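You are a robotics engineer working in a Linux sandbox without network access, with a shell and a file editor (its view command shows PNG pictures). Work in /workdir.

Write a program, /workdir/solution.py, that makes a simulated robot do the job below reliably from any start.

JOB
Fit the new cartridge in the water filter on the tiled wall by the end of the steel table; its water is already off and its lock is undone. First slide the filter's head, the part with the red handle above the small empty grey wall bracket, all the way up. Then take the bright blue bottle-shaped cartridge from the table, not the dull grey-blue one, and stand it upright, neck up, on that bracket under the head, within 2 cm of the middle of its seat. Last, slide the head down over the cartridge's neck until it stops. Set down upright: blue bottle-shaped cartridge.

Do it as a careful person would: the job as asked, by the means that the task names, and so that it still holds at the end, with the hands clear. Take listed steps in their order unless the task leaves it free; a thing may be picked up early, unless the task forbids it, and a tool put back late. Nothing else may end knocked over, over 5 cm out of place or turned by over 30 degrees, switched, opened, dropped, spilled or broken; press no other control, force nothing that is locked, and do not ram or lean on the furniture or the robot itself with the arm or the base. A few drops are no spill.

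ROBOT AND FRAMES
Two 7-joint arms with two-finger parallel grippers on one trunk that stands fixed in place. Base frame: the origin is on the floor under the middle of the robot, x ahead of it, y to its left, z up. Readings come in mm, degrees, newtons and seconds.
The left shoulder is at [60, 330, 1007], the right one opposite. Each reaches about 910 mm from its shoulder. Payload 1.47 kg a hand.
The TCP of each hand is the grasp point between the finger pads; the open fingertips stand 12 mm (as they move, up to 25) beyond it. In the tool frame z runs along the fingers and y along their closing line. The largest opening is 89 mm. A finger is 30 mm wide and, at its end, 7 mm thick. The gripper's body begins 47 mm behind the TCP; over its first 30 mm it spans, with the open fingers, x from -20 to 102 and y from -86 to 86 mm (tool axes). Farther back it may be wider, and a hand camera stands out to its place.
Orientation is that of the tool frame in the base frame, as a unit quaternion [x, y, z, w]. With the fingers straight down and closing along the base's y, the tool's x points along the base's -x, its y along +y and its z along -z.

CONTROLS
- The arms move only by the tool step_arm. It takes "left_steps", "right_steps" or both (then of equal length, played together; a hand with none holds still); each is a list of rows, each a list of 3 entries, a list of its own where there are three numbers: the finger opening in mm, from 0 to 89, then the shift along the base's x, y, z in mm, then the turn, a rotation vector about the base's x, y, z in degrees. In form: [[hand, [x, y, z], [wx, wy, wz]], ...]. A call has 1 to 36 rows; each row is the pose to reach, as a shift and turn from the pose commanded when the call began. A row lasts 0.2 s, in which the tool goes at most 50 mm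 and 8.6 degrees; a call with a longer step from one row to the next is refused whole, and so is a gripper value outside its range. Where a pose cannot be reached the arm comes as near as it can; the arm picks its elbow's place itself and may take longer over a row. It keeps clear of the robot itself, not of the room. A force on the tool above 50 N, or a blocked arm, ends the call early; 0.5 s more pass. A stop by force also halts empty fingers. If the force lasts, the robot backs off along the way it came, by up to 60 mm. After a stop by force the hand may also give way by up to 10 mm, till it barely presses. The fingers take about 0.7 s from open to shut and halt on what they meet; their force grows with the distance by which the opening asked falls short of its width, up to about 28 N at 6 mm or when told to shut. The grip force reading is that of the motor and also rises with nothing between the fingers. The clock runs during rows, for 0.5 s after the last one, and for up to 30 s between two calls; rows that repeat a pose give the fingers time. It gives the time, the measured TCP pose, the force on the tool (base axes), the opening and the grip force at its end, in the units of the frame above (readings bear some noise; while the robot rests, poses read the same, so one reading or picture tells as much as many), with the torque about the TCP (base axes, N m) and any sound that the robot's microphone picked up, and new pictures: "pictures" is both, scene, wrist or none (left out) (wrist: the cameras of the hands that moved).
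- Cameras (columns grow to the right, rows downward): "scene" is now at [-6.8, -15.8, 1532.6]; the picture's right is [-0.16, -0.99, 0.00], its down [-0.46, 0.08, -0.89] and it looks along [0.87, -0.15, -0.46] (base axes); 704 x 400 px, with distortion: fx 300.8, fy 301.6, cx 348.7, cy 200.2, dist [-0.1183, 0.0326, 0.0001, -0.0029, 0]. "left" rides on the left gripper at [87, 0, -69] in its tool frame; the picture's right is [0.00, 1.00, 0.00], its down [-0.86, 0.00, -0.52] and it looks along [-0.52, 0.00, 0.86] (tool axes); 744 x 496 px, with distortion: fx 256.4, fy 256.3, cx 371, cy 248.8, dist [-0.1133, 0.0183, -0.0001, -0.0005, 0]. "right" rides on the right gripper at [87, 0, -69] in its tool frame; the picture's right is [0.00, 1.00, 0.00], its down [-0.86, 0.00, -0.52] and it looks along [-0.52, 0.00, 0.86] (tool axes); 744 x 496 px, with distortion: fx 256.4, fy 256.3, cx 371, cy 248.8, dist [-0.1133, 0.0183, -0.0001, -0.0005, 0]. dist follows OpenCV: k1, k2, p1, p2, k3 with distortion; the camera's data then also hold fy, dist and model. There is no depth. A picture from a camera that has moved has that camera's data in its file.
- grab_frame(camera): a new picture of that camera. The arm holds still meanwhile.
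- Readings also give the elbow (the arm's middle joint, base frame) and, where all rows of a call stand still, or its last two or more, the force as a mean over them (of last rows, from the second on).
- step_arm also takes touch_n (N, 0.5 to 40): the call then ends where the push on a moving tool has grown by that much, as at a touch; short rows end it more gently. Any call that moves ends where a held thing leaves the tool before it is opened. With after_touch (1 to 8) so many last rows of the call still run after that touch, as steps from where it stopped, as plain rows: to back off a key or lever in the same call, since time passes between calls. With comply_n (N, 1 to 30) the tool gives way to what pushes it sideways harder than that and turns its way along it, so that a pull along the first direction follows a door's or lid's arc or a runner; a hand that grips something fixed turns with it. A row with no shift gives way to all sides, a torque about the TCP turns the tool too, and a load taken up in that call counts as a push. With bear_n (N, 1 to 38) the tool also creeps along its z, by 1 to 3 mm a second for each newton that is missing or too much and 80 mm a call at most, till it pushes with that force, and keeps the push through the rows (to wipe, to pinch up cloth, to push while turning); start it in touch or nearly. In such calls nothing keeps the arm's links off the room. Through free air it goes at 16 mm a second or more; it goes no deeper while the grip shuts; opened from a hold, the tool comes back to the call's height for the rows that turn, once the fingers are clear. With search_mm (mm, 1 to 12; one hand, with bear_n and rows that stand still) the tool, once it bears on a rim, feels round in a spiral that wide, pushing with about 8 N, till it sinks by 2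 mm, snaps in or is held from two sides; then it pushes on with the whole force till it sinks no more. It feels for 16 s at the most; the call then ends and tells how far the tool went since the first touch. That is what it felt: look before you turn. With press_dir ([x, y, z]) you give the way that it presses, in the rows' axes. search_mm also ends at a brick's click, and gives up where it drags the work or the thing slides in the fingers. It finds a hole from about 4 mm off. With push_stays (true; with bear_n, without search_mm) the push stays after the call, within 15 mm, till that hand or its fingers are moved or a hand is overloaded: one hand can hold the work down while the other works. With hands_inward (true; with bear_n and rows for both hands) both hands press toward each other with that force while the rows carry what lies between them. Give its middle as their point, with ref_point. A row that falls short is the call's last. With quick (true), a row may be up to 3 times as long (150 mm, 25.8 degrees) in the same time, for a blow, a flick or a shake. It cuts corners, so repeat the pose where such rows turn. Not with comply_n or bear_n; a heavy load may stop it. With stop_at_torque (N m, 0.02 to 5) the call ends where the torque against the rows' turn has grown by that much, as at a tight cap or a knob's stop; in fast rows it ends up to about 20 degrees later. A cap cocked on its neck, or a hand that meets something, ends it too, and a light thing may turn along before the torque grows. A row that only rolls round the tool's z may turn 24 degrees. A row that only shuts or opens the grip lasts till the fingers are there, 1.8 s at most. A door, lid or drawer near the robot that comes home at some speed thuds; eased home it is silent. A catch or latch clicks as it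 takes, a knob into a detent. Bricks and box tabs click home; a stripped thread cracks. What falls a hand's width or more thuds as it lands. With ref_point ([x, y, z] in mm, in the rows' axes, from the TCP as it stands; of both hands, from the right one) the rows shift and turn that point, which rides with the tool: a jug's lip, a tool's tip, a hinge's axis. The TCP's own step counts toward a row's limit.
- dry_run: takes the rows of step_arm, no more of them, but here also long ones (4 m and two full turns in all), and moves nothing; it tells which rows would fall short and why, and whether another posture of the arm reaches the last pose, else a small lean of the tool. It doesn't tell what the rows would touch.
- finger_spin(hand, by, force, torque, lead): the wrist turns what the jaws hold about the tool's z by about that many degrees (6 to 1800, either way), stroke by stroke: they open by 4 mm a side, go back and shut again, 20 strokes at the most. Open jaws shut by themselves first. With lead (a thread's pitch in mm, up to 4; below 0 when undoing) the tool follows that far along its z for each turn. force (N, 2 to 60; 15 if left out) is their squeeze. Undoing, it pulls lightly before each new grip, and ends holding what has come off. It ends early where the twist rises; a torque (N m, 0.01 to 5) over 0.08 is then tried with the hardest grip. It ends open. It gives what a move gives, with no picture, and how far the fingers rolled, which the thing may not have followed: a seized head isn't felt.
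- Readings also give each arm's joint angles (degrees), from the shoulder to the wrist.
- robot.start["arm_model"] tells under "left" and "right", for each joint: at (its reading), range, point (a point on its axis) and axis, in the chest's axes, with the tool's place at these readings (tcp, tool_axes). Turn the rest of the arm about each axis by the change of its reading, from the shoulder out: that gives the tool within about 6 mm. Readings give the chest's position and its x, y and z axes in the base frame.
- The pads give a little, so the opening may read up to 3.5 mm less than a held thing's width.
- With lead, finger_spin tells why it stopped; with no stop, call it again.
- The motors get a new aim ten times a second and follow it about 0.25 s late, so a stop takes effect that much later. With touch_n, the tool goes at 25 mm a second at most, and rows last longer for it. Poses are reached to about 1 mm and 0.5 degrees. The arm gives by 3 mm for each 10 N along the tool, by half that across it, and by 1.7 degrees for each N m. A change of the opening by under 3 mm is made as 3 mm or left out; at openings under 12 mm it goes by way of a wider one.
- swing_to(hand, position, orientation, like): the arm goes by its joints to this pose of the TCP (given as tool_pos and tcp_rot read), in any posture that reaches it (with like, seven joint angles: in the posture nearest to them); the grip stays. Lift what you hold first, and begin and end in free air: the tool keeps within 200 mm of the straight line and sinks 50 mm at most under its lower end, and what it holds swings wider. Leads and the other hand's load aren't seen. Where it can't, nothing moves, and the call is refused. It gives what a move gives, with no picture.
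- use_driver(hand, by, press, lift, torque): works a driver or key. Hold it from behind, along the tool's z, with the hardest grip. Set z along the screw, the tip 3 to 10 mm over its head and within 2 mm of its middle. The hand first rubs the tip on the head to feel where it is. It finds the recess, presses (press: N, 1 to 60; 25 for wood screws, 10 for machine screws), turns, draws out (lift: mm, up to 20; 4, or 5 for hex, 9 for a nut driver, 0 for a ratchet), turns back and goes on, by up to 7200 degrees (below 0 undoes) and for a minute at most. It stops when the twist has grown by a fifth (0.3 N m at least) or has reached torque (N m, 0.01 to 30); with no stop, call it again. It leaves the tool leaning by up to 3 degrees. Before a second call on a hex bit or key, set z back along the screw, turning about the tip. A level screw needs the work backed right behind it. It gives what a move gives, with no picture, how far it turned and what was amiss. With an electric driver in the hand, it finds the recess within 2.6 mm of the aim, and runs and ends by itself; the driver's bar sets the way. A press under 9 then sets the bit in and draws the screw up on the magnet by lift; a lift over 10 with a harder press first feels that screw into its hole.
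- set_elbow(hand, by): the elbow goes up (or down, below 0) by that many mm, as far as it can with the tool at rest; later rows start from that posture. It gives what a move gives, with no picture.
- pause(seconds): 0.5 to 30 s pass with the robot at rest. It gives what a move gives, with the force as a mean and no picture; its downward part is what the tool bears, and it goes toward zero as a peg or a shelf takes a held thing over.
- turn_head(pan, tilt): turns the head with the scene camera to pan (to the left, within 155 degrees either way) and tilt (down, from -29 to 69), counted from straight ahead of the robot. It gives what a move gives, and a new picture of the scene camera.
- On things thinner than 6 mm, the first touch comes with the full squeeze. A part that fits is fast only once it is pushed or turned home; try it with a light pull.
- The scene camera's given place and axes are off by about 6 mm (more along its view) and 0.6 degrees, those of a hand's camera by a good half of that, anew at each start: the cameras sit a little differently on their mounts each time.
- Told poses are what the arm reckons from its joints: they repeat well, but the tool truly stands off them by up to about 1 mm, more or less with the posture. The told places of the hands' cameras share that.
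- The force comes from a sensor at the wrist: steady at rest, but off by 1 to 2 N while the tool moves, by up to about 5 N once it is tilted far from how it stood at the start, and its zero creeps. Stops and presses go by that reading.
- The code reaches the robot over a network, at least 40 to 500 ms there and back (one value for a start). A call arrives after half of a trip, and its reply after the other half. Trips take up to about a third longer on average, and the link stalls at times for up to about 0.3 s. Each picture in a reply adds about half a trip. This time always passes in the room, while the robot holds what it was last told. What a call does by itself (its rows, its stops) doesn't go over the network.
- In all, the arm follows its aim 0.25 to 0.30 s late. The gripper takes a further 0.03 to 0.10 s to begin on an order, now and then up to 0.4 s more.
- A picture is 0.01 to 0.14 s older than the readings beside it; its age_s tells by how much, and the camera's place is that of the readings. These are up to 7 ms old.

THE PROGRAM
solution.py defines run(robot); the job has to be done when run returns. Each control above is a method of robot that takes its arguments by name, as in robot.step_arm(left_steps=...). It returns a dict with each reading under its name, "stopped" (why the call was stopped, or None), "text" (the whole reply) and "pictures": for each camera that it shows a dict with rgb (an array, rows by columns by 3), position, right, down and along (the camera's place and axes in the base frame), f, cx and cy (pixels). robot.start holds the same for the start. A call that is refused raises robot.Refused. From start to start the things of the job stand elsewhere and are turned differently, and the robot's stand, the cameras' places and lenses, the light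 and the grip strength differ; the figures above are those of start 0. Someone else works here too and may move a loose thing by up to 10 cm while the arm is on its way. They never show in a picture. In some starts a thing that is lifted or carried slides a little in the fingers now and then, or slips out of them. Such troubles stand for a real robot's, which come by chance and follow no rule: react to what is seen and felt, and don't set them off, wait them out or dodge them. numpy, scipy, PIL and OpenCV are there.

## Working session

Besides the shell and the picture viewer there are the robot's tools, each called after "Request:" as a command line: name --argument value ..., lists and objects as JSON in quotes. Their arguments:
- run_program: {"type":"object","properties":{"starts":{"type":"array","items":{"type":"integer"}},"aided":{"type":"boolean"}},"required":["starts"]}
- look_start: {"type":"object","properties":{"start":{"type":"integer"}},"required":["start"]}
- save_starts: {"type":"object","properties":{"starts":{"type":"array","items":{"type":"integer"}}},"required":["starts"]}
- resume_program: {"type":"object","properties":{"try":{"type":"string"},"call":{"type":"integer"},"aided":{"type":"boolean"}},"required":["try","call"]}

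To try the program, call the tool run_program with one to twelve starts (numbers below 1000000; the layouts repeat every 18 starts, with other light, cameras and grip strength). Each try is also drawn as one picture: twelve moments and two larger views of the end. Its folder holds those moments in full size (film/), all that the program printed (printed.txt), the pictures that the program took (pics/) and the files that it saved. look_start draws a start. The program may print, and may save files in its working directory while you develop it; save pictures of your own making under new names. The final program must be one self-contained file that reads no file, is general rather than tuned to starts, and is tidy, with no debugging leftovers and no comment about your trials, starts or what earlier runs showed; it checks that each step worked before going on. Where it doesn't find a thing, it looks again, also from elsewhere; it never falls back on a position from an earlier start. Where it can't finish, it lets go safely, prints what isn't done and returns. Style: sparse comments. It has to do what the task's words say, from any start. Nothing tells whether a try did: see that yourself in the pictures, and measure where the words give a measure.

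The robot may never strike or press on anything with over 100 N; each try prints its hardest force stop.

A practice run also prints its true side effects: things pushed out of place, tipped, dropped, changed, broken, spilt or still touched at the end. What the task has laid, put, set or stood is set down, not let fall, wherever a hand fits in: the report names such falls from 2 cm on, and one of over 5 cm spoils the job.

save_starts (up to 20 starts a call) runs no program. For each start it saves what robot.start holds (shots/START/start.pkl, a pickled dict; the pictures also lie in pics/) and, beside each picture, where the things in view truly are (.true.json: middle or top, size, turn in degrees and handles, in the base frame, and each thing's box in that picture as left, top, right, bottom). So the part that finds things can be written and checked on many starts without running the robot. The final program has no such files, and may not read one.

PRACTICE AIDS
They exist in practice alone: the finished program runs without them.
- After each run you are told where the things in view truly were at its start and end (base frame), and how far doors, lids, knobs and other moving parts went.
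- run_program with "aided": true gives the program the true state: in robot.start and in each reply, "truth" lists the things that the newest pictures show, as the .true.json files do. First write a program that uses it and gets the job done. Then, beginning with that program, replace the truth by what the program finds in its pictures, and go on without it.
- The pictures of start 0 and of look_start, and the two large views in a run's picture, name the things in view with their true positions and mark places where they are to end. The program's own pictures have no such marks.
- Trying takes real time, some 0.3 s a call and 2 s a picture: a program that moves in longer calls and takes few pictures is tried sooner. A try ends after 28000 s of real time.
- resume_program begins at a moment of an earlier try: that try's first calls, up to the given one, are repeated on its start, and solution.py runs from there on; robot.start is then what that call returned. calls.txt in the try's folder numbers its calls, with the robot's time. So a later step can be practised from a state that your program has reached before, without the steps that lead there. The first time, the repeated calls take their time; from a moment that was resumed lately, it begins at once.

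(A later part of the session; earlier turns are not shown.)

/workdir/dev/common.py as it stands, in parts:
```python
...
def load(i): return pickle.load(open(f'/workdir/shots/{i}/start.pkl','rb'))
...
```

```bash
cd /workdir; cat > dev/kin.py <<'E'
import numpy as np
from scipy.spatial.transform import Rotation as Rot
UP=np.array([0,0,1.])
SH={'left':np.array([60,330,1007.]),'right':np.array([60,-330,1007.])}
SG={'left':np.array([-1,1,-1,1,-1,1,-1.]),'right':np.ones(7)}
LO=np.array([-175,-116,-175,-3,-175,-95,-175.]);HI=np.array([175,118,175,181,175,178,175.])
UA=np.array([52.5,0,293]);FA=np.array([-77.5,0,342.5]);WO=np.array([-76,0,246.8])
FLIP=np.diag([-1,-1,1.])
def rz(a):
    c,s=np.cos(a),np.sin(a);R=np.zeros(np.shape(a)+(3,3));R[...,0,0]=R[...,1,1]=c;R[...,1,0]=s;R[...,0,1]=-s;R[...,2,2]=1;return R
def ry(a):
    c,s=np.cos(a),np.sin(a);R=np.zeros(np.shape(a)+(3,3));R[...,0,0]=R[...,2,2]=c;R[...,0,2]=s;R[...,2,0]=-s;R[...,1,1]=1;return R
def T(R): return np.swapaxes(R,-1,-2)
def fk(h,q):
    a=np.radians(np.asarray(q,float)*SG[h]).T
    R3=rz(a[0])@ry(a[1])@rz(a[2]);R4=R3@ry(a[3]);R6=R4@rz(a[4])@ry(a[5])
    E=SH[h]+R3@UA;W=E+R4@FA
    return W+R6@WO,R6@rz(a[6])@FLIP,E,W,R3,R4,R6
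def ik(h,p,R,step=2.):
    a7=np.radians(np.arange(-174,174.1,step));R6=R@FLIP@rz(-a7);W=p-R6@WO
    d=SH[h]-W;L=np.linalg.norm(d,axis=1);l1,l2=np.linalg.norm(UA),np.linalg.norm(FA)
    with np.errstate(invalid='ignore'):
        a4=np.arccos((L*L-l1*l1-l2*l2)/(2*l1*l2))+np.arctan2(UA[0],UA[2])-np.arctan2(FA[0],FA[2])
        d4=-(ry(-a4)@UA+FA);d6=np.einsum('nji,nj->ni',R6,d)
        b=np.arccos(d4[:,2]/np.hypot(d6[:,0],d6[:,2]))
    out=[]
    for s in(1,-1):
        a6=-np.arctan2(d6[:,0],d6[:,2])+s*b
        v=np.einsum('nij,nj->ni',ry(a6),d6)
        a5=np.arctan2(0,d4[:,0])-np.arctan2(v[:,1],v[:,0])
        R3=R6@ry(-a6)@rz(-a5)@ry(-a4)
        for t in(1,-1):
            a2=t*np.arccos(np.clip(R3[:,2,2],-1,1));a1=np.arctan2(t*R3[:,1,2],t*R3[:,0,2]);a3=np.arctan2(t*R3[:,2,1],-t*R3[:,2,0])
            out.append(np.c_[a1,a2,a3,a4,a5,a6,a7])
    q=np.degrees(np.vstack(out))*SG[h];q=q[np.isfinite(q).all(1)]
    mid=(LO+HI)/2;q=(q-mid+180)%360-180+mid
    return q[((q>LO)&(q<HI)).all(1)]
def tool(yaw,pitch=0,roll=0):
    """z along yaw, pitched down; camera up at roll 0"""
    y,p=np.radians([yaw,pitch]);z=np.array([np.cos(y)*np.cos(p),np.sin(y)*np.cos(p),-np.sin(p)]);yy=np.array([np.sin(y),-np.cos(y),0])
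    return np.c_[np.cross(yy,z),yy,z]@rz(np.radians(roll))
E
cat > dev/k1.py <<'E'
from common import *
from kin import *
np.set_printoptions(precision=0,suppress=True,linewidth=170)
for i in (0,1,8):
  s=load(i)
  for h in SH:
    f=fk(h,s[h+'_joint angles']);print((f[0]-s[h+'_tool_pos']).round(1),(f[2]-s[h+'_elbow']),np.degrees((Rot.from_matrix(f[1]).inv()*Rot.from_quat(s[h+'_tcp_rot'])).magnitude()))
for h,p,R in [('left',[500,100,1200],tool(0)),('left',[710,100,1197],tool(0)),('right',[562,-292,1000],tool(10)),('right',[782,100,1070],tool(25))]:
    q=ik(h,np.array(p,float),R,8);f=fk(h,q);print(h,p,np.abs(f[0]-p).max())
    for a,e,w in zip(q,f[2],f[3]):
        if abs(a[0])<95: print(a,e,w)
E
cd dev; python3 k1.py
```

```text
[-0. -0. -0.] [-0. -0.  1.] 0.125967568455096
[ 0. -0.  0.] [-0.  0. -1.] 0.16139914593337365
[ 0. -0.  0.] [-0. -0.  0.] 0.10801224389526974
[ 0. -0. -0.] [-0. -0. -0.] 0.11516553050153466
[-0. -0.  0.] [-0.  0.  0.] 0.06943423536463464
[-0.  0. -0.] [ 0. -0.  0.] 0.15095227163997724
left [500, 100, 1200] 4.547473508864641e-13
[  56.  116. -173.  129.  -53.  -93.  166.] [223.  95. 925.] [ 253.  118. 1274.]
[  70.  114. -162.  131.  -59.  -83.  158.] [173.  64. 935.] [ 253.  128. 1270.]
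[  85.  108. -151.  133.  -64.  -72.  150.] [113.  41. 959.] [ 253.  138. 1266.]
[-58.  10. 117. 133.  64. -72. -50.] [ 113.  328. 1300.] [ 253.   42. 1151.]
[-39.  23. 104. 131.  59. -83. -58.] [ 173.  355. 1281.] [ 253.   36. 1160.]
[-32.  36. 104. 129.  53. -93. -66.] [ 223.  370. 1253.] [ 253.   31. 1169.]
[ -82. -100.   38.  135.  -68.  -59.  142.] [ 50.  33. 997.] [ 253.  147. 1260.]
[-70. -90.  44. 136. -70. -46. 134.] [  -4.   41. 1042.] [ 253.  155. 1253.]
[-62. -82.  48. 138. -69. -36. 126.] [ -41.   60. 1081.] [ 253.  161. 1245.]
[-56. -77.  49. 140. -66. -29. 118.] [ -62.   78. 1108.] [ 253.  167. 1236.]
[-52. -73.  50. 142. -60. -25. 110.] [ -74.   92. 1125.] [ 253.  171. 1226.]
[-49. -70.  51. 144. -54. -22. 102.] [ -81.  102. 1137.] [ 253.  174. 1216.]
[-47. -68.  52. 145. -46. -20.  94.] [ -86.  110. 1144.] [ 253.  176. 1205.]
[-46. -67.  53. 146. -39. -19.  86.] [ -90.  117. 1150.] [ 253.  176. 1195.]
[-44. -66.  55. 148. -30. -18.  78.] [ -93.  122. 1155.] [ 253.  174. 1184.]
[-43. -64.  56. 148. -22. -18.  70.] [ -95.  127. 1160.] [ 253.  171. 1174.]
[-42. -63.  58. 149. -13. -18.  62.] [ -96.  131. 1164.] [ 253.  167. 1164.]
[-41. -62.  60. 149.  -4. -17.  54.] [ -97.  134. 1168.] [ 253.  161. 1155.]
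[-40. -61.  62. 149.   4. -17.  46.] [ -97.  138. 1172.] [ 253.  155. 1147.]
[-39. -59.  64. 149.  13. -18.  38.] [ -96.  141. 1176.] [ 253.  147. 1140.]
[-39. -58.  65. 148.  22. -18.  30.] [ -95.  144. 1181.] [ 253.  138. 1134.]
[-38. -56.  67. 148.  30. -18.  22.] [ -93.  148. 1186.] [ 253.  128. 1130.]
[-38. -55.  69. 146.  39. -19.  14.] [ -90.  152. 1192.] [ 253.  118. 1126.]
[-37. -52.  70. 145.  46. -20.   6.] [ -86.  156. 1200.] [ 253.  108. 1124.]
[-37. -50.  72. 144.  54. -22.  -2.] [ -81.  163. 1209.] [ 253.   97. 1124.]
[-36. -46.  73. 142.  60. -25. -10.] [ -74.  172. 1221.] [ 253.   87. 1125.]
[-34. -41.  74. 140.  66. -29. -18.] [ -62.  187. 1238.] [ 253.   77. 1128.]
[-31. -33.  74. 138.  69. -36. -26.] [ -41.  210. 1260.] [ 253.   67. 1132.]
[-25. -22.  72. 136.  70. -46. -34.] [  -4.  245. 1285.] [ 253.   58. 1137.]
[  0.  -8.  53. 135.  68. -59. -42.] [  50.  288. 1302.] [ 253.   49. 1144.]
[ -93.   38.  145.  142. -120.   67.  110.] [  83.  476. 1265.] [ 253.  171. 1226.]
[ -73.   50.  134.  144. -126.   81.  102.] [ 154.  511. 1224.] [ 253.  174. 1216.]
[ -61.   62.  129.  145. -134.   92.   94.] [ 214.  523. 1173.] [ 253.  176. 1205.]
[ -53.   73.  126.  146. -141.  101.   86.] [ 259.  519. 1122.] [ 253.  176. 1195.]
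[ -46.   83.  125.  148. -150.  107.   78.] [ 291.  506. 1074.] [ 253.  174. 1184.]
[ -40.   92.  124.  148. -158.  112.   70.] [ 313.  486. 1029.] [ 253.  171. 1174.]
[ -35.  100.  124.  149. -167.  114.   62.] [326. 462. 988.] [ 253.  167. 1164.]
[ -39.  -55.   52.  128. -133.   -3.  174.] [ -86.  157. 1200.] [ 253.  108. 1276.]
[ -37.  -54.   51.  129. -127.   -1.  166.] [ -88.  165. 1206.] [ 253.  118. 1274.]
[ -35.  -52.   50.  131. -121.    1.  158.] [ -90.  177. 1214.] [ 253.  128. 1270.]
[ -31.  -49.   48.  133. -116.    5.  150.] [ -91.  195. 1225.] [ 253.  138. 1266.]
[ -24.  -45.   44.  135. -112.   10.  142.] [ -89.  224. 1242.] [ 253.  147. 1260.]
[ -11.  -38.   37.  136. -110.   20.  134.] [ -78.  272. 1264.] [ 253.  155. 1253.]
[  15.  -30.   20.  138. -111.   34.  126.] [ -47.  340. 1285.] [ 253.  161. 1245.]
[  54.  -29.  -11.  140. -114.   50.  118.] [  11.  416. 1288.] [ 253.  167. 1236.]
[  87.  -38.  -35.  142. -120.   67.  110.] [  83.  476. 1265.] [ 253.  171. 1226.]
[ -59. -106.   63.  138.  111.   34.  -26.] [-47.  58. 949.] [ 253.   67. 1132.]
[-53. -91.  67. 136. 110.  20. -34.] [ -78.   66. 1020.] [ 253.   58. 1137.]
[-49. -81.  70. 135. 112.  10. -42.] [ -89.   80. 1070.] [ 253.   49. 1144.]
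[-48. -74.  71. 133. 116.   5. -50.] [ -91.   92. 1102.] [ 253.   42. 1151.]
[-47. -70.  71. 131. 121.   1. -58.] [ -90.  100. 1122.] [ 253.   36. 1160.]
[-46. -68.  71. 129. 127.  -1. -66.] [ -88.  106. 1135.] [ 253.   31. 1169.]
[-46. -66.  71. 128. 133.  -3. -74.] [ -86.  110. 1144.] [ 253.   27. 1179.]
[-45. -64.  70. 126. 140.  -4. -82.] [ -84.  113. 1151.] [ 253.   25. 1189.]
[-45. -63.  69. 125. 146.  -5. -90.] [ -83.  116. 1157.] [ 253.   24. 1200.]
[-45. -62.  68. 124. 153.  -5. -98.] [ -82.  119. 1162.] [ 253.   25. 1211.]
[ -45.  -61.   67.  123.  160.   -6. -106.] [ -81.  121. 1166.] [ 253.   27. 1221.]
[ -45.  -61.   66.  122.  166.   -6. -114.] [ -80.  124. 1170.] [ 253.   31. 1231.]
[ -45.  -60.   64.  122.  173.   -6. -122.] [ -79.  126. 1173.] [ 253.   36. 1240.]
[ -44.  -59.   61.  122. -173.   -6. -138.] [ -79.  131. 1179.] [ 253.   49. 1256.]
[ -44.  -59.   60.  122. -166.   -6. -146.] [ -80.  134. 1182.] [ 253.   58. 1263.]
[ -43.  -58.   58.  123. -160.   -6. -154.] [ -81.  137. 1185.] [ 253.   67. 1268.]
[ -42.  -58.   57.  124. -153.   -5. -162.] [ -82.  141. 1188.] [ 253.   77. 1272.]
[ -42.  -57.   55.  125. -146.   -5. -170.] [ -83.  145. 1191.] [ 253.   87. 1275.]
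left [710, 100, 1197] 1.1084466677857563e-12
[  46.  106. -160.   93.  -42.  -67.  174.] [277. 129. 976.] [ 463.  108. 1273.]
[  54.  102. -149.   95.  -46.  -62.  166.] [255. 106. 989.] [ 463.  118. 1271.]
[  61.   98. -140.   96.  -49.  -56.  158.] [ 231.   87. 1007.] [ 463.  128. 1267.]
[  67.   93. -132.   98.  -52.  -51.  150.] [ 209.   73. 1029.] [ 463.  138. 1263.]
[  72.   87. -125.  100.  -53.  -45.  142.] [ 189.   66. 1053.] [ 463.  147. 1257.]
[  76.   81. -120.  102.  -52.  -41.  134.] [ 172.   63. 1076.] [ 463.  155. 1250.]
[  79.   77. -115.  104.  -50.  -36.  126.] [ 159.   64. 1097.] [ 463.  161. 1242.]
[  82.   72. -112.  105.  -47.  -33.  118.] [ 148.   67. 1115.] [ 463.  167. 1233.]
[  83.   69. -108.  107.  -44.  -31.  110.] [ 140.   71. 1130.] [ 463.  171. 1223.]
[  85.   65. -105.  108.  -39.  -29.  102.] [ 134.   75. 1142.] [ 463.  174. 1213.]
[  86.   63. -103.  109.  -34.  -27.   94.] [ 129.   80. 1153.] [ 463.  176. 1202.]
[  87.   60. -100.  111.  -28.  -26.   86.] [ 126.   84. 1162.] [ 463.  176. 1192.]
[ 87.  58. -98. 111. -22. -25.  78.] [ 123.   89. 1170.] [ 463.  174. 1181.]
[ 88.  55. -95. 112. -16. -25.  70.] [ 121.   93. 1177.] [ 463.  171. 1171.]
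[ 88.  53. -93. 113.  -9. -24.  62.] [ 120.   98. 1184.] [ 463.  167. 1161.]
[ 88.  51. -90. 113.  -3. -24.  54.] [ 119.  103. 1190.] [ 463.  161. 1152.]
[ 88.  49. -87. 113.   4. -24.  46.] [ 119.  108. 1196.] [ 463.  155. 1144.]
[ 88.  47. -85. 113.  10. -24.  38.] [ 120.  113. 1202.] [ 463.  147. 1137.]
[ 88.  45. -81. 112.  16. -25.  30.] [ 121.  119. 1208.] [ 463.  138. 1131.]
[ 87.  43. -78. 111.  23. -25.  22.] [ 123.  125. 1214.] [ 463.  128. 1127.]
[ 86.  41. -74. 110.  29. -26.  14.] [ 126.  133. 1220.] [ 463.  118. 1123.]
[ 84.  38. -70. 109.  34. -27.   6.] [ 130.  141. 1226.] [ 463.  108. 1121.]
[ 82.  36. -65. 108.  39. -29.  -2.] [ 134.  150. 1232.] [ 463.   97. 1121.]
[ 78.  33. -59. 107.  44. -31. -10.] [ 141.  162. 1239.] [ 463.   87. 1122.]
[ 73.  29. -51. 105.  48. -34. -18.] [ 149.  176. 1246.] [ 463.   77. 1125.]
[ 65.  26. -39. 103.  51. -37. -26.] [ 160.  194. 1252.] [ 463.   67. 1129.]
[ 53.  23. -23. 102.  52. -41. -34.] [ 174.  214. 1256.] [ 463.   58. 1134.]
[ 35.  22.  -1. 100.  53. -46. -42.] [ 191.  238. 1258.] [ 463.   49. 1141.]
[ 17.  24.  23.  98.  51. -51. -50.] [ 211.  262. 1254.] [ 463.   42. 1148.]
[  2.  29.  44.  96.  49. -57. -58.] [ 234.  287. 1245.] [ 463.   36. 1157.]
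[ -7.  36.  60.  95.  46. -63. -66.] [ 257.  308. 1229.] [ 463.   31. 1166.]
[-12.  43.  72.  93.  41. -68. -74.] [ 279.  324. 1208.] [ 463.   27. 1176.]
[-14.  51.  82.  92.  36. -72. -82.] [ 299.  335. 1184.] [ 463.   25. 1186.]
[-14.  59.  90.  90.  31. -76. -90.] [ 317.  341. 1157.] [ 463.   24. 1197.]
[-13.  67.  98.  89.  25. -79. -98.] [ 331.  341. 1130.] [ 463.   25. 1208.]
[ -11.   74.  106.   88.   19.  -82. -106.] [ 342.  336. 1103.] [ 463.   27. 1218.]
[  -9.   80.  114.   88.   13.  -83. -114.] [ 349.  327. 1078.] [ 463.   31. 1228.]
[  -6.   86.  122.   87.    6.  -84. -122.] [ 354.  314. 1054.] [ 463.   36. 1237.]
[  -2.   92.  130.   87.   -0.  -85. -130.] [ 355.  298. 1031.] [ 463.   42. 1246.]
[   3.   97.  139.   87.   -7.  -84. -138.] [ 353.  279. 1012.] [ 463.   49. 1253.]
[   9.  101.  148.   88.  -13.  -83. -146.] [348. 258. 995.] [ 463.   58. 1260.]
[  15.  104.  158.   88.  -20.  -82. -154.] [341. 234. 982.] [ 463.   67. 1265.]
[  22.  107.  168.   89.  -26.  -79. -162.] [329. 208. 973.] [ 463.   77. 1269.]
[-94. -63.  77. 109. -34. -27.  94.] [ 129.   80. 1153.] [ 463.  176. 1202.]
[-93. -60.  80. 111. -28. -26.  86.] [ 126.   84. 1162.] [ 463.  176. 1192.]
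[-93. -58.  82. 111. -22. -25.  78.] [ 123.   89. 1170.] [ 463.  174. 1181.]
[-92. -55.  85. 112. -16. -25.  70.] [ 121.   93. 1177.] [ 463.  171. 1171.]
[-92. -53.  87. 113.  -9. -24.  62.] [ 120.   98. 1184.] [ 463.  167. 1161.]
[-92. -51.  90. 113.  -3. -24.  54.] [ 119.  103. 1190.] [ 463.  161. 1152.]
[-92. -49.  93. 113.   4. -24.  46.] [ 119.  108. 1196.] [ 463.  155. 1144.]
[-92. -47.  95. 113.  10. -24.  38.] [ 120.  113. 1202.] [ 463.  147. 1137.]
[-92. -45.  99. 112.  16. -25.  30.] [ 121.  119. 1208.] [ 463.  138. 1131.]
[-93. -43. 102. 111.  23. -25.  22.] [ 123.  125. 1214.] [ 463.  128. 1127.]
[-94. -41. 106. 110.  29. -26.  14.] [ 126.  133. 1220.] [ 463.  118. 1123.]
[  89.   36.  -85.   93. -138.    5.  174.] [ 117.  157. 1242.] [ 463.  108. 1273.]
[  88.   32.  -83.   95. -134.    8.  166.] [ 117.  171. 1252.] [ 463.  118. 1271.]
[  88.   27.  -79.   96. -131.   12.  158.] [ 118.  190. 1263.] [ 463.  128. 1267.]
[  85.   21.  -73.   98. -128.   16.  150.] [ 121.  215. 1275.] [ 463.  138. 1263.]
[  76.   14.  -59.  100. -127.   22.  142.] [ 128.  247. 1285.] [ 463.  147. 1257.]
[  40.    8.  -18.  102. -128.   28.  134.] [ 140.  285. 1290.] [ 463.  155. 1250.]
[ -23.   11.   51.  104. -130.   36.  126.] [ 157.  327. 1288.] [ 463.  161. 1242.]
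[ -42.   21.   76.  105. -133.   44.  118.] [ 180.  371. 1276.] [ 463.  167. 1233.]
[ -47.   32.   87.  107. -136.   52.  110.] [ 207.  410. 1253.] [ 463.  171. 1223.]
[ -47.   44.   94.  108. -141.   59.  102.] [ 236.  442. 1220.] [ 463.  174. 1213.]
[ -46.   56.   99.  109. -146.   66.   94.] [ 263.  463. 1179.] [ 463.  176. 1202.]
[ -43.   67.  104.  111. -152.   71.   86.] [ 287.  474. 1134.] [ 463.  176. 1192.]
[ -40.   77.  108.  111. -158.   75.   78.] [ 307.  475. 1088.] [ 463.  174. 1181.]
[ -37.   87.  112.  112. -164.   79.   70.] [ 323.  466. 1041.] [ 463.  171. 1171.]
[ -33.   97.  117.  113. -171.   81.   62.] [333. 449. 997.] [ 463.  167. 1161.]
[  74.  113. -128.  105.  132.   43.  -18.] [178.  71. 920.] [ 463.   77. 1125.]
[  80.  104. -119.  103.  129.   35.  -26.] [155.  52. 961.] [ 463.   67. 1129.]
[  84.   95. -112.  102.  128.   28.  -34.] [ 138.   43. 1002.] [ 463.   58. 1134.]
[  87.   86. -106.  100.  127.   21.  -42.] [ 127.   42. 1040.] [ 463.   49. 1141.]
[  88.   79. -102.   98.  129.   16.  -50.] [ 120.   46. 1072.] [ 463.   42. 1148.]
[ 89.  73. -98.  96. 131.  11. -58.] [ 117.   53. 1098.] [ 463.   36. 1157.]
[ 89.  69. -95.  95. 134.   8. -66.] [ 117.   60. 1118.] [ 463.   31. 1166.]
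[ 89.  65. -93.  93. 139.   5. -74.] [ 117.   67. 1134.] [ 463.   27. 1176.]
[ 89.  62. -91.  92. 144.   3. -82.] [ 118.   74. 1147.] [ 463.   25. 1186.]
[ 89.  59. -90.  90. 149.   2. -90.] [ 119.   80. 1157.] [ 463.   24. 1197.]
[ 88.  57. -89.  89. 155.   1. -98.] [ 120.   86. 1166.] [ 463.   25. 1208.]
[  88.   55.  -89.   88.  161.   -0. -106.] [ 121.   91. 1174.] [ 463.   27. 1218.]
[  88.   53.  -89.   88.  167.   -1. -114.] [ 121.   96. 1180.] [ 463.   31. 1228.]
[  88.   52.  -88.   87.  174.   -1. -122.] [ 122.  101. 1187.] [ 463.   36. 1237.]
[  88.   49.  -88.   87. -173.   -1. -138.] [ 122.  111. 1199.] [ 463.   49. 1253.]
[  88.   47.  -89.   88. -167.   -1. -146.] [ 121.  116. 1205.] [ 463.   58. 1260.]
[  88.   46.  -88.   88. -160.    0. -154.] [ 121.  122. 1211.] [ 463.   67. 1265.]
[  88.   44.  -88.   89. -154.    1. -162.] [ 120.  129. 1218.] [ 463.   77. 1269.]
[  88.   41.  -88.   90. -149.    2. -170.] [ 119.  136. 1225.] [ 463.   87. 1272.]
[ -91.  -36.   95.   93. -138.    5.  174.] [ 117.  157. 1242.] [ 463.  108. 1273.]
[ -92.  -32.   97.   95. -134.    8.  166.] [ 117.  171. 1252.] [ 463.  118. 1271.]
[ -92.  -27.  101.   96. -131.   12.  158.] [ 118.  190. 1263.] [ 463.  128. 1267.]
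[-93. -86.  74. 100. 127.  21. -42.] [ 127.   42. 1040.] [ 463.   49. 1141.]
[-92. -79.  78.  98. 129.  16. -50.] [ 120.   46. 1072.] [ 463.   42. 1148.]
[-91. -73.  82.  96. 131.  11. -58.] [ 117.   53. 1098.] [ 463.   36. 1157.]
[-91. -69.  85.  95. 134.   8. -66.] [ 117.   60. 1118.] [ 463.   31. 1166.]
[-91. -65.  87.  93. 139.   5. -74.] [ 117.   67. 1134.] [ 463.   27. 1176.]
[-91. -62.  89.  92. 144.   3. -82.] [ 118.   74. 1147.] [ 463.   25. 1186.]
[-91. -59.  90.  90. 149.   2. -90.] [ 119.   80. 1157.] [ 463.   24. 1197.]
[-92. -57.  91.  89. 155.   1. -98.] [ 120.   86. 1166.] [ 463.   25. 1208.]
[ -92.  -55.   91.   88.  161.   -0. -106.] [ 121.   91. 1174.] [ 463.   27. 1218.]
[ -92.  -53.   91.   88.  167.   -1. -114.] [ 121.   96. 1180.] [ 463.   31. 1228.]
[ -92.  -52.   92.   87.  174.   -1. -122.] [ 122.  101. 1187.] [ 463.   36. 1237.]
[ -92.  -49.   92.   87. -173.   -1. -138.] [ 122.  111. 1199.] [ 463.   49. 1253.]
[ -92.  -47.   91.   88. -167.   -1. -146.] [ 121.  116. 1205.] [ 463.   58. 1260.]
[ -92.  -46.   92.   88. -160.    0. -154.] [ 121.  122. 1211.] [ 463.   67. 1265.]
[ -92.  -44.   92.   89. -154.    1. -162.] [ 120.  129. 1218.] [ 463.   77. 1269.]
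[ -92.  -41.   92.   90. -149.    2. -170.] [ 119.  136. 1225.] [ 463.   87. 1272.]
right [562, -292, 1000] 5.684341886080801e-13
[ -71.  116.   98.  157.    4.  -75. -118.] [ 195. -565.  884.] [ 307. -269. 1036.]
[ -72.  109.   95.  157.    3.  -75. -110.] [ 195. -579.  917.] [ 307. -265. 1026.]
[ -73.  102.   92.  157.    1.  -75. -102.] [ 196. -589.  950.] [ 306. -262. 1016.]
[-73.  94.  90. 157.  -1. -75. -94.] [ 197. -593.  985.] [ 306. -260. 1005.]
[-73.  87.  87. 157.  -3. -75. -86.] [ 198. -593. 1020.] [ 306. -260.  995.]
[-72.  80.  85. 157.  -4. -75. -78.] [ 199. -589. 1054.] [ 306. -262.  984.]
[-71.  72.  82. 157.  -6. -76. -70.] [ 201. -579. 1088.] [ 307. -265.  974.]
[-70.  65.  79. 157.  -7. -77. -62.] [ 203. -565. 1121.] [ 307. -269.  964.]
[-68.  58.  75. 157.  -8. -77. -54.] [ 204. -547. 1151.] [ 308. -274.  955.]
[-65.  51.  71. 156.  -9. -78. -46.] [ 206. -524. 1179.] [ 309. -281.  947.]
[-61.  44.  66. 156. -10. -80. -38.] [ 208. -498. 1203.] [ 311. -289.  940.]
[-55.  37.  59. 156. -11. -81. -30.] [ 210. -468. 1224.] [ 312. -297.  934.]
[-47.  31.  49. 155. -11. -82. -22.] [ 212. -435. 1240.] [ 314. -307.  930.]
[-35.  26.  36. 155. -12. -83. -14.] [ 214. -401. 1252.] [ 316. -317.  926.]
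[-19.  23.  18. 154. -12. -85.  -6.] [ 216. -365. 1258.] [ 318. -327.  924.]
[  2.  22.  -3. 154. -11. -86.   2.] [ 217. -328. 1260.] [ 319. -337.  924.]
[ 21.  24. -24. 154. -11. -87.  10.] [ 218. -292. 1256.] [ 321. -348.  925.]
[ 36.  28. -40. 153. -10. -89.  18.] [ 219. -256. 1247.] [ 323. -358.  928.]
[ 46.  33. -52. 153.  -9. -90.  26.] [ 220. -222. 1234.] [ 325. -368.  932.]
[ 53.  40. -60. 153.  -8. -91.  34.] [ 221. -191. 1216.] [ 326. -377.  937.]
[ 58.  47. -67. 152.  -7. -92.  42.] [ 221. -162. 1193.] [ 328. -385.  944.]
[ 62.  54. -72. 152.  -6. -92.  50.] [ 221. -137. 1167.] [ 329. -392.  951.]
[ 64.  61. -76. 152.  -4. -93.  58.] [ 221. -116. 1138.] [ 330. -398.  960.]
[ 66.  68. -79. 152.  -3. -93.  66.] [ 220. -100. 1106.] [ 331. -403.  969.]
[ 67.  76. -83. 152.  -2. -94.  74.] [ 220.  -87. 1073.] [ 332. -407.  979.]
[ 68.  83. -86. 152.   0. -94.  82.] [ 219.  -80. 1038.] [ 332. -409.  989.]
[ 68.  91. -89. 152.   2. -94.  90.] [ 218.  -78. 1002.] [ 332. -410. 1000.]
[ 68.  98. -92. 152.   3. -93.  98.] [217. -80. 966.] [ 332. -409. 1011.]
[ 68. 106. -94. 152.   4. -93. 106.] [216. -88. 931.] [ 332. -407. 1021.]
[ 67. 113. -98. 152.   6. -92. 114.] [ 214. -100.  898.] [ 331. -403. 1031.]
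[   4.  -12.   -4.  155.  169.   54. -174.] [  51. -334. 1305.] [ 318. -327. 1076.]
[ -31.  -14.   33.  156.  169.   55. -166.] [  50. -290. 1302.] [ 316. -317. 1074.]
[ -52.  -20.   54.  156.  170.   57. -158.] [  49. -247. 1293.] [ 314. -307. 1070.]
[ -62.  -27.   66.  156.  171.   58. -150.] [  47. -206. 1277.] [ 312. -297. 1066.]
[ -67.  -35.   72.  157.  172.   60. -142.] [  46. -166. 1255.] [ 311. -289. 1060.]
[ -71.  -44.   77.  157.  173.   61. -134.] [  45. -130. 1227.] [ 309. -281. 1053.]
[ -73.  -52.   81.  157.  174.   62. -126.] [  43.  -99. 1194.] [ 308. -274. 1045.]
[ -74. -112.   97.  157. -174.   62.  -70.] [ 36. -57. 891.] [ 307. -265.  974.]
[ 79. -70. -87. 152. 174.  42. 114.] [  58. -610. 1109.] [ 331. -403. 1031.]
[ 78. -63. -85. 152. 173.  43. 122.] [  58. -595. 1143.] [ 330. -398. 1040.]
[ 77. -56. -83. 153. 172.  44. 130.] [  58. -575. 1175.] [ 329. -392. 1049.]
[ 76. -49. -81. 153. 171.  45. 138.] [  57. -552. 1206.] [ 328. -385. 1056.]
[ 74. -42. -77. 153. 170.  46. 146.] [  56. -524. 1233.] [ 326. -377. 1063.]
[ 70. -35. -73. 154. 169.  48. 154.] [  56. -492. 1257.] [ 325. -368. 1068.]
[ 65. -27. -67. 154. 169.  49. 162.] [  55. -456. 1276.] [ 323. -358. 1072.]
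[ 56. -21. -57. 154. 168.  51. 170.] [  54. -418. 1291.] [ 321. -348. 1075.]
right [782, 100, 1070] 6.821210263296962e-13
[  32.  108.  175.   61.  -13.  -45. -166.] [ 307. -169.  967.] [ 551.   12. 1144.]
[  28.  107.  165.   60.  -10.  -45. -158.] [ 314. -179.  970.] [ 546.   22. 1140.]
[  24.  105.  155.   60.   -8.  -46. -150.] [ 320. -189.  975.] [ 542.   30. 1136.]
[  20.  103.  145.   60.   -5.  -46. -142.] [ 326. -199.  982.] [ 539.   38. 1130.]
[  17.  101.  135.   59.   -3.  -46. -134.] [ 331. -207.  990.] [ 535.   45. 1123.]
[  14.   97.  125.   59.    0.  -47. -126.] [ 334. -215. 1000.] [ 532.   51. 1115.]
[  12.   94.  116.   59.    3.  -46. -118.] [ 337. -221. 1011.] [ 530.   57. 1106.]
[  11.   90.  107.   60.    6.  -46. -110.] [ 338. -226. 1023.] [ 528.   60. 1096.]
[  10.   86.   97.   60.    8.  -46. -102.] [ 339. -229. 1035.] [ 527.   63. 1086.]
[  9.  82.  89.  60.  11. -45. -94.] [ 338. -230. 1048.] [ 526.   64. 1075.]
[ 10.  78.  80.  61.  13. -44. -86.] [ 335. -230. 1060.] [ 526.   64. 1065.]
[ 11.  74.  71.  62.  15. -44. -78.] [ 332. -228. 1073.] [ 527.   63. 1054.]
[ 12.  70.  62.  63.  16. -43. -70.] [ 328. -225. 1084.] [ 528.   60. 1044.]
[ 14.  67.  53.  63.  18. -42. -62.] [ 322. -220. 1095.] [ 530.   57. 1034.]
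[ 17.  64.  44.  64.  18. -41. -54.] [ 317. -214. 1104.] [ 532.   51. 1025.]
[ 20.  61.  35.  65.  19. -40. -46.] [ 310. -207. 1112.] [ 535.   45. 1017.]
[ 23.  59.  26.  66.  19. -39. -38.] [ 304. -200. 1118.] [ 539.   38. 1010.]
[ 27.  57.  17.  67.  19. -38. -30.] [ 297. -191. 1122.] [ 542.   30. 1004.]
[ 31.  56.   9.  68.  18. -37. -22.] [ 290. -183. 1126.] [ 546.   22. 1000.]
[ 35.  56.   0.  69.  17. -36. -14.] [ 283. -174. 1127.] [551.  12. 996.]
[ 39.  56.  -8.  69.  16. -35.  -6.] [ 277. -166. 1127.] [555.   3. 994.]
[ 42.  57. -16.  70.  14. -34.   2.] [ 271. -157. 1126.] [559.  -7. 994.]
[ 46.  58. -24.  71.  12. -34.  10.] [ 265. -149. 1124.] [564. -16. 995.]
[ 49.  59. -32.  71.  10. -33.  18.] [ 260. -141. 1121.] [568. -26. 998.]
[ 52.  60. -39.  72.   8. -33.  26.] [ 256. -134. 1116.] [ 572.  -34. 1002.]
[ 54.  62. -45.  72.   6. -33.  34.] [ 252. -127. 1111.] [ 576.  -43. 1007.]
[ 56.  64. -52.  72.   3. -32.  42.] [ 248. -121. 1105.] [ 580.  -50. 1014.]
[ 58.  67. -58.  72.   1. -32.  50.] [ 245. -116. 1098.] [ 583.  -57. 1021.]
[ 60.  69. -64.  72.  -1. -32.  58.] [ 243. -111. 1091.] [ 586.  -63. 1030.]
[ 61.  71. -69.  72.  -4. -33.  66.] [ 241. -106. 1083.] [ 588.  -67. 1039.]
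[ 62.  74. -75.  72.  -6. -33.  74.] [ 240. -103. 1074.] [ 589.  -71. 1049.]
[ 62.  77. -81.  72.  -9. -33.  82.] [ 240. -100. 1065.] [ 590.  -73. 1059.]
[ 62.  80. -86.  71. -11. -33.  90.] [ 240.  -98. 1056.] [ 590.  -73. 1070.]
[ 62.  83. -92.  71. -13. -34.  98.] [ 242.  -97. 1046.] [ 590.  -73. 1081.]
[ 62.  86. -98.  70. -15. -35. 106.] [ 243.  -97. 1036.] [ 589.  -71. 1091.]
[  61.   89. -104.   69.  -16.  -35.  114.] [ 246.  -98. 1026.] [ 588.  -67. 1101.]
[  60.   92. -110.   68.  -17.  -36.  122.] [ 249. -101. 1016.] [ 586.  -63. 1110.]
[  58.   95. -117.   68.  -18.  -37.  130.] [ 254. -104. 1006.] [ 583.  -57. 1119.]
[  57.   98. -124.   67.  -19.  -38.  138.] [ 259. -109.  997.] [ 580.  -50. 1126.]
[  54.  100. -131.   66.  -19.  -39.  146.] [ 264. -114.  988.] [ 576.  -43. 1133.]
[  51.  103. -139.   65.  -19.  -40.  154.] [ 271. -121.  981.] [ 572.  -34. 1138.]
[  48.  105. -147.   64.  -18.  -41.  162.] [ 278. -129.  975.] [ 568.  -26. 1142.]
[  45.  106. -156.   63.  -17.  -42.  170.] [ 285. -138.  970.] [ 564.  -16. 1145.]
[  48.   48.  -27.   62. -166.   16. -174.] [ 245. -161. 1167.] [ 555.    3. 1146.]
[  52.   50.  -35.   61. -167.   15. -166.] [ 238. -148. 1160.] [ 551.   12. 1144.]
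[  56.   53.  -42.   60. -170.   14. -158.] [ 233. -136. 1152.] [ 546.   22. 1140.]
[  59.   56.  -48.   60. -172.   13. -150.] [ 227. -125. 1144.] [ 542.   30. 1136.]
[  62.   58.  -53.   60. -175.   13. -142.] [ 223. -116. 1134.] [ 539.   38. 1130.]
[  69.   71.  -73.   60.  174.   13. -110.] [ 209.  -86. 1089.] [ 528.   60. 1096.]
[  70.   74.  -77.   60.  172.   13. -102.] [ 206.  -80. 1076.] [ 527.   63. 1086.]
[ 71.  78. -82.  60. 169.  14. -94.] [ 205.  -76. 1062.] [ 526.   64. 1075.]
[ 71.  82. -87.  61. 167.  15. -86.] [ 203.  -72. 1046.] [ 526.   64. 1065.]
[ 71.  86. -91.  62. 165.  16. -78.] [ 203.  -70. 1030.] [ 527.   63. 1054.]
[ 71.  90. -96.  63. 164.  17. -70.] [ 203.  -69. 1014.] [ 528.   60. 1044.]
[  71.   94. -102.   63.  162.   18.  -62.] [205. -70. 996.] [ 530.   57. 1034.]
[  70.   99. -108.   64.  162.   20.  -54.] [208. -73. 977.] [ 532.   51. 1025.]
[  68.  104. -114.   65.  161.   22.  -46.] [212. -79. 959.] [ 535.   45. 1017.]
[  66.  108. -121.   66.  161.   23.  -38.] [218. -87. 940.] [ 539.   38. 1010.]
[  63.  113. -128.   67.  161.   25.  -30.] [225. -97. 923.] [ 542.   30. 1004.]
[  59.  117. -136.   68.  162.   27.  -22.] [ 235. -111.  906.] [ 546.   22. 1000.]
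[ -10.   93.  101.   72. -174.   37.   74.] [ 358. -330. 1001.] [ 589.  -71. 1049.]
[ -11.   86.   94.   72. -171.   36.   82.] [ 357. -333. 1028.] [ 590.  -73. 1059.]
[ -11.   80.   86.   71. -169.   35.   90.] [ 354. -332. 1056.] [ 590.  -73. 1070.]
[ -10.   73.   79.   71. -167.   34.   98.] [ 348. -327. 1081.] [ 590.  -73. 1081.]
[  -8.   67.   71.   70. -165.   32.  106.] [ 341. -318. 1105.] [ 589.  -71. 1091.]
[  -5.   61.   63.   69. -164.   30.  114.] [ 332. -307. 1126.] [ 588.  -67. 1101.]
[  -1.   56.   54.   68. -163.   29.  122.] [ 322. -292. 1143.] [ 586.  -63. 1110.]
[   4.   52.   44.   68. -162.   27.  130.] [ 311. -276. 1157.] [ 583.  -57. 1119.]
[  10.   49.   34.   67. -161.   25.  138.] [ 300. -259. 1168.] [ 580.  -50. 1126.]
[  16.   46.   23.   66. -161.   23.  146.] [ 289. -241. 1175.] [ 576.  -43. 1133.]
[  23.   45.   12.   65. -161.   21.  154.] [ 279. -223. 1178.] [ 572.  -34. 1138.]
[  30.   45.    1.   64. -162.   20.  162.] [ 269. -206. 1179.] [ 568.  -26. 1142.]
[  37.   45.   -9.   63. -163.   18.  170.] [ 260. -190. 1177.] [ 564.  -16. 1145.]
```

```bash
cd /workdir; cat > dev/xbase.py <<'E'
import pickle,time
np.set_printoptions(precision=1,suppress=True,linewidth=170)
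class X:
    def __init__(s,robot): s.r=robot;s.s=robot.start;s.n=0
    def pose(s,h): return np.array(s.s[h+'_tool_pos']),Rot.from_quat(s.s[h+'_tcp_rot']).as_matrix()
    def show(s,h,tag):
        r=s.s;print(tag,'t',r['clock'],'p',r[h+'_tool_pos'],'q',np.round(r[h+'_joint angles']).astype(int).tolist(),'F',r[h+'_force'],'M',r[h+'_moment'],'w',r[h+'_grip_width'],r[h+'_grip_force'],r['stopped'] or '')
    def swing(s,h,p,R,like=None):
        q=ik(h,np.array(p,float),R);ref=np.array(like if like is not None else s.s[h+'_joint angles'])
        q=q[np.argmin(((q-ref)**2).sum(1))];print('  want',q.round())
        try: s.s=s.r.swing_to(hand=h,position=[float(v) for v in p],orientation=Rot.from_matrix(R).as_quat().tolist(),like=q.tolist())
        except s.r.Refused as e: print('REFUSED',e);return False
        s.show(h,'swing');return True
    def move(s,h,p,R=None,w=89,v=30,hold=0,**k):
        p0,R0=s.pose(h);R=R0 if R is None else R
        d=np.array(p)-p0;rv=np.degrees(Rot.from_matrix(R@R0.T).as_rotvec())
        n=int(max(1,np.ceil(np.linalg.norm(d)/v),np.ceil(np.linalg.norm(rv)/7)))
        rows=[[w,(d*i/n).tolist(),(rv*i/n).tolist()] for i in range(1,n+1)];rows+=[rows[-1]]*hold
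        s.s=s.r.step_arm(**{h+'_steps':rows},**k);s.show(h,'move')
    def pic(s,c):
        r=s.r.grab_frame(camera=c);return r
E
cat > dev/x1.py <<'E'
def run(robot):
    x=X(robot);h='left'
    x.move('right',[250,-400,1380])
    x.swing(h,[520,150,1230],tool(0,10),like=[20,10,0,115,0,-45,0]);print(x.s['text'])
    r=x.pic(h);print(r.keys(),r['text'])
    x.move(h,[620,100,1197],tool(0,0),pictures='both')
    x.move(h,[660,100,1197],tool(0,0),pictures='wrist')
    x.move(h,[620,100,1130],tool(0,0),pictures='wrist')
    x.move(h,[640,180,1130],tool(-30,0),pictures='wrist')
    x.move(h,[640,0,1130],tool(30,0),pictures='wrist')
    x.move(h,[620,100,1030],tool(0,0),pictures='wrist')
    x.move(h,[620,100,1197],tool(0,0))
    x.move(h,[710,100,1197],tool(0,0),w=50,v=15,pictures='wrist')
    x.move(h,[710,100,1197],w=0,hold=3,pictures='both')
    for k in range(7):
        p,R=x.pose(h);x.move(h,p+[0,0,10],w=0,v=5,touch_n=25,hold=0)
    print(x.s['text'])
    p,R=x.pose(h);x.move(h,p,w=50,hold=3,pictures='both')
    x.move(h,[620,100,1230],tool(0,0),pictures='both');print(x.s.get('truth'))
    x.move(h,[640,180,1180],tool(-30,0),pictures='wrist')
    x.move(h,[620,100,1130],tool(0,0),pictures='wrist');print(x.s.get('truth'))
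E
cat dev/kin.py dev/xbase.py dev/x1.py > solution.py
```

```text
(no output)
```

Request:
run_program --starts '[0]' --aided true

```text
start 0: the program ran to its end; ended at 39 s after 23 calls; force stops 0; side effects: none; picture: runs/003_start0/film.png
truly, at the start (base frame, mm): filter head middle [768.0, 100.0, 1205.0], slid to -0.0 (shut 0.0, open 60.0); new filter cartridge middle [562.0, -292.0, 995.0], turned -84.0 degrees; water filter seat top [782.0, 100.0, 950.0], turned -90.0 degrees; water filter flush button middle [725.0, 100.0, 1325.0], slid to -0.0 (shut 0.0, open 4.0)
truly, at the end (base frame, mm): filter head middle [768.0, 100.0, 1265.0], slid to 60.0 (shut 0.0, open 60.0); new filter cartridge middle [562.0, -292.0, 995.0], turned -84.0 degrees; water filter seat top [782.0, 100.0, 950.0], turned -90.0 degrees; filter head lock middle [777.0, 18.0, 1219.0], turned to 90.0 degrees (shut 0.0, open 90.0); water filter flush button middle [725.0, 100.0, 1325.0], slid to -0.0 (shut 0.0, open 4.0); measuring jug middle [700.0, 324.0, 1025.0], turned -90.0 degrees
truly, parts that move: filter head slides from 0 (shut) to 60 (open) mm: -0 at the start, -0 to 60 on the way, 60 at the end; water filter flush button slides from 0 (shut) to 4 (open) mm: -0 at the start, -0 to -0 on the way, -0 at the end; filter head lock turns from 0 (shut) to 90 (open) degrees: 90 at the start, 90 to 90 on the way, 90 at the end; water filter valve turns from 0 (shut) to 90 (open) degrees: -0 at the start, -0 to -0 on the way, -0 at the end
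, -24, 28] F [0.2, -0.2, 0.4] M [-0.01, 0.08, 0.03] w 88.8 0.1 
[{'name': 'filter head', 'centre': [768.0, 100.0, 1265.0], 'handles': [[710.0, 100.0, 1257.0]], 'moves': 'slides', 'axis': [0.0, 0.0, 1.0], 'now': 60.0, 'shut_open': [0.0, 60.0]}, {'name': 'new filter cartridge', 'centre': [562.0, -292.0, 995.0], 'size': [76.0, 76.0, 230.0], 'yaw': -84.0, 'tilt': 0, 'foot_top_z': [880.0, 1110.0]}, {'name': 'water filter seat', 'top': [782.0, 100.0, 950.0], 'size': [90.0, 90.0], 'yaw': -90.0}, {'name': 'water filter flush button', 'centre': [725.0, 100.0, 1325.0], 'handles': [[721.0, 100.0, 1325.0]], 'moves': 'slides', 'axis': [1.0, 0.0, 0.0], 'now': -0.0, 'shut_open': [0.0, 4.0]}, {'name': 'filter head lock', 'centre': [777.0, 18.0, 1219.0], 'handles': [[782.0, -25.0, 1219.0]], 'moves': 'turns', 'axis': [0.0, 0.0, 1.0], 'pivot': [782.0, 50.0, 1219.0], 'now': 90.0, 'shut_open': [0.0, 90.0]}, {'name': 'measuring jug', 'centre': [700.0, 324.0, 1025.0], 'size': [158.0, 108.0, 150.0], 'yaw': -90.0, 'tilt': 0, 'foot_top_z': [950.0, 1100.0]}, {'name': 'water filter valve', 'centre': [783.0, 7.0, 1570.0], 'handles': [[781.0, -15.0, 1570.0]], 'moves': 'turns', 'axis': [-1.0, 0.0, 0.0], 'pivot': [815.0, 40.0, 1570.0], 'now': -0.0, 'shut_open': [0.0, 90.0]}]
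move t 36.9 p [639.7, 177.3, 1179.6] q [-118, -15, 111, 126, -41, -59, 42] F [0.4, -0.2, 0.2] M [0.02, 0.04, -0.04] w 88.8 0.1 
move t 38.6 p [621.4, 103.6, 1130.9] q [-77, -41, 100, 132, 34, -38, 15] F [0.9, 0.6, 0.5] M [0.0, 0.08, -0.05] w 88.8 0.0 
[{'name': 'filter head', 'centre': [768.0, 100.0, 1265.0], 'handles': [[710.0, 100.0, 1257.0]], 'moves': 'slides', 'axis': [0.0, 0.0, 1.0], 'now': 60.0, 'shut_open': [0.0, 60.0]}, {'name': 'new filter cartridge', 'centre': [562.0, -292.0, 995.0], 'size': [76.0, 76.0, 230.0], 'yaw': -84.0, 'tilt': 0, 'foot_top_z': [880.0, 1110.0]}, {'name': 'water filter seat', 'top': [782.0, 100.0, 950.0], 'size': [90.0, 90.0], 'yaw': -90.0}, {'name': 'filter head lock', 'centre': [777.0, 18.0, 1219.0], 'handles': [[782.0, -25.0, 1219.0]], 'moves': 'turns', 'axis': [0.0, 0.0, 1.0], 'pivot': [782.0, 50.0, 1219.0], 'now': 90.0, 'shut_open': [0.0, 90.0]}, {'name': 'water filter flush button', 'centre': [725.0, 100.0, 1325.0], 'handles': [[721.0, 100.0, 1325.0]], 'moves': 'slides', 'axis': [1.0, 0.0, 0.0], 'now': -0.0, 'shut_open': [0.0, 4.0]}, {'name': 'measuring jug', 'centre': [700.0, 324.0, 1025.0], 'size': [158.0, 108.0, 150.0], 'yaw': -90.0, 'tilt': 0, 'foot_top_z': [950.0, 1100.0]}]
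```

```bash
cd /workdir/runs/003_start0; cut -c1-230 printed.txt | grep -v "^\[{" | grep -v -E "^(right_|chest|head)"; ls . pics film; head -5 calls.txt | cut -c1-200
```

```text
move t 2.7 p [250.3, -399.9, 1379.9] q [51, -18, -33, 47, -18, 147, -176] F [0.2, 0.5, 0.0] M [-0.04, 0.01, 0.01] w 88.8 0.2 
  want [-29. -46.  47. 144.   8.  -7.  24.]
swing t 6.7 p [520.3, 149.9, 1229.8] q [-30, -46, 48, 144, 12, -7, 21] F [0.4, 0.3, 0.5] M [-0.01, 0.1, -0.05] w 88.8 0.0 
clock: 6.7
left_tool_pos: [520.3, 149.9, 1229.8]
left_tcp_rot: [0.766, 0.0, 0.643, -0.001]
left_force: [0.4, 0.3, 0.5]
left_moment: [-0.01, 0.1, -0.05]
left_grip_width: 88.8
left_grip_force: 0.0
left_joint angles: [-29.5, -46.2, 47.9, 144.1, 12.5, -6.6, 20.7]
left_elbow: [-84.0, 204.1, 1235.1]
dict_keys(['stopped', 'text', 'taken', 'truth', 'pictures']) taken
move t 8.4 p [619.7, 100.4, 1197.3] q [-69, -48, 82, 130, 14, -26, 34] F [0.3, 0.1, 0.2] M [-0.01, 0.05, -0.03] w 88.8 0.0 
move t 9.6 p [660.0, 98.9, 1196.9] q [-79, -47, 88, 123, 13, -26, 35] F [0.0, -0.1, 0.3] M [0.0, 0.06, 0.0] w 88.8 0.1 
move t 11.0 p [620.4, 101.2, 1129.7] q [-74, -53, 91, 134, 19, -33, 38] F [0.1, -0.1, 0.5] M [-0.01, 0.09, 0.0] w 88.8 0.1 
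move t 12.8 p [639.5, 178.7, 1129.7] q [-119, -30, 108, 127, -35, -72, 47] F [0.6, -0.1, 0.5] M [0.04, 0.04, -0.03] w 88.8 0.0 
move t 15.6 p [640.1, 1.2, 1130.8] q [-83, -97, 72, 95, 32, 39, 59] F [0.2, 0.0, 0.5] M [-0.04, 0.07, -0.01] w 88.8 0.0 
move t 17.5 p [619.8, 99.3, 1030.2] q [-82, -61, 106, 135, 30, -42, 40] F [0.3, 0.0, 0.5] M [-0.01, 0.08, -0.01] w 88.8 0.1 
move t 19.5 p [620.3, 100.5, 1197.0] q [-68, -46, 83, 130, 20, -26, 28] F [0.5, 0.2, 0.9] M [-0.01, 0.13, -0.04] w 88.8 0.1 
move t 21.4 p [709.6, 99.5, 1196.7] q [-92, -45, 98, 112, 15, -25, 32] F [0.1, 0.2, 0.7] M [-0.01, 0.1, -0.04] w 50.1 0.0 
move t 23.3 p [709.7, 100.1, 1196.4] q [-92, -45, 98, 112, 15, -25, 32] F [-2.9, -0.3, 0.4] M [0.23, 0.07, -0.11] w 20.0 28.4 
move t 24.5 p [709.9, 100.3, 1197.0] q [-92, -44, 98, 112, 14, -24, 31] F [-1.2, 1.5, -19.2] M [-0.15, 0.46, 0.13] w 20.0 27.7 
move t 25.6 p [709.9, 100.3, 1208.6] q [-91, -43, 97, 111, 13, -22, 30] F [0.9, 1.0, -21.8] M [-0.02, 0.66, 0.11] w 20.0 28.0 
move t 26.7 p [710.0, 100.1, 1218.6] q [-91, -42, 96, 110, 13, -20, 30] F [-2.6, 0.4, -22.7] M [0.01, 0.61, 0.21] w 20.0 27.7 
move t 27.8 p [710.0, 100.1, 1228.5] q [-90, -41, 96, 110, 12, -19, 29] F [-2.9, -0.4, -22.6] M [0.04, 0.62, 0.22] w 20.0 28.0 
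move t 28.8 p [709.9, 100.1, 1238.9] q [-90, -40, 95, 109, 12, -18, 29] F [-1.8, 0.9, -22.8] M [-0.1, 0.62, -0.01] w 20.0 28.1 
move t 29.9 p [710.1, 100.3, 1248.9] q [-90, -40, 94, 108, 11, -17, 28] F [-2.3, 0.3, -22.4] M [-0.07, 0.62, -0.2] w 20.0 27.7 
move t 31.0 p [710.0, 100.4, 1258.1] q [-90, -39, 94, 107, 11, -15, 28] F [-3.6, -0.3, -23.9] M [0.08, 0.62, 0.13] w 20.0 27.8 
clock: 31.0
left_tool_pos: [710.0, 100.4, 1258.1]
left_tcp_rot: [0.719, -0.003, 0.695, 0.0]
left_force: [-3.6, -0.3, -23.9]
left_moment: [0.08, 0.62, 0.13]
left_grip_width: 20.0
left_grip_force: 27.8
left_joint angles: [-89.7, -38.7, 94.0, 106.6, 10.9, -15.2, 28.1]
left_elbow: [110.9, 144.0, 1233.1]
left joints allow a turn about the tool's z of: [360.0, -230.0]
move t 33.2 p [709.5, 100.1, 1258.2] q [-90, -38, 94, 106, 11, -15, 28] F [0.0, -0.1, 0.5] M [0.0, 0.09, 0.01] w 50.4 0.1 
move t 35.0 p [620.7, 101.0, 1239.0] q [-67, -45, 79, 127, 17, -24, 28] F [0.2, -0.2, 0.4] M [-0.01, 0.08, 0.03] w 88.8 0.1 
move t 36.9 p [639.7, 177.3, 1179.6] q [-118, -15, 111, 126, -41, -59, 42] F [0.4, -0.2, 0.2] M [0.02, 0.04, -0.04] w 88.8 0.1 
move t 38.6 p [621.4, 103.6, 1130.9] q [-77, -41, 100, 132, 34, -38, 15] F [0.9, 0.6, 0.5] M [0.0, 0.08, -0.05] w 88.8 0.0 
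.:
calls.txt
film
film.png
pics
printed.txt
solution.py

film:
00_0s.png
01_7s.png
02_8s.png
03_8s.png
04_16s.png
05_21s.png
06_23s.png
07_29s.png
08_33s.png
09_33s.png
10_35s.png
11_39s.png

pics:
000_left.json
000_left.png
000_right.json
000_right.png
000_scene.json
000_scene.png
004_left.json
004_left.png
005_left.json
005_left.png
005_scene.json
005_scene.png
006_left.json
006_left.png
007_left.json
007_left.png
008_left.json
008_left.png
009_left.json
009_left.png
011_left.json
011_left.png
013_left.json
013_left.png
015_left.json
015_left.png
015_scene.json
015_scene.png
024_left.json
024_left.png
024_scene.json
024_scene.png
025_left.json
025_left.png
025_scene.json
025_scene.png
026_left.json
026_left.png
027_left.json
027_left.png
1 2.7 s step_arm
2 6.7 s swing_to
3 6.8 s grab_frame
4 8.4 s step_arm
5 9.6 s step_arm
```

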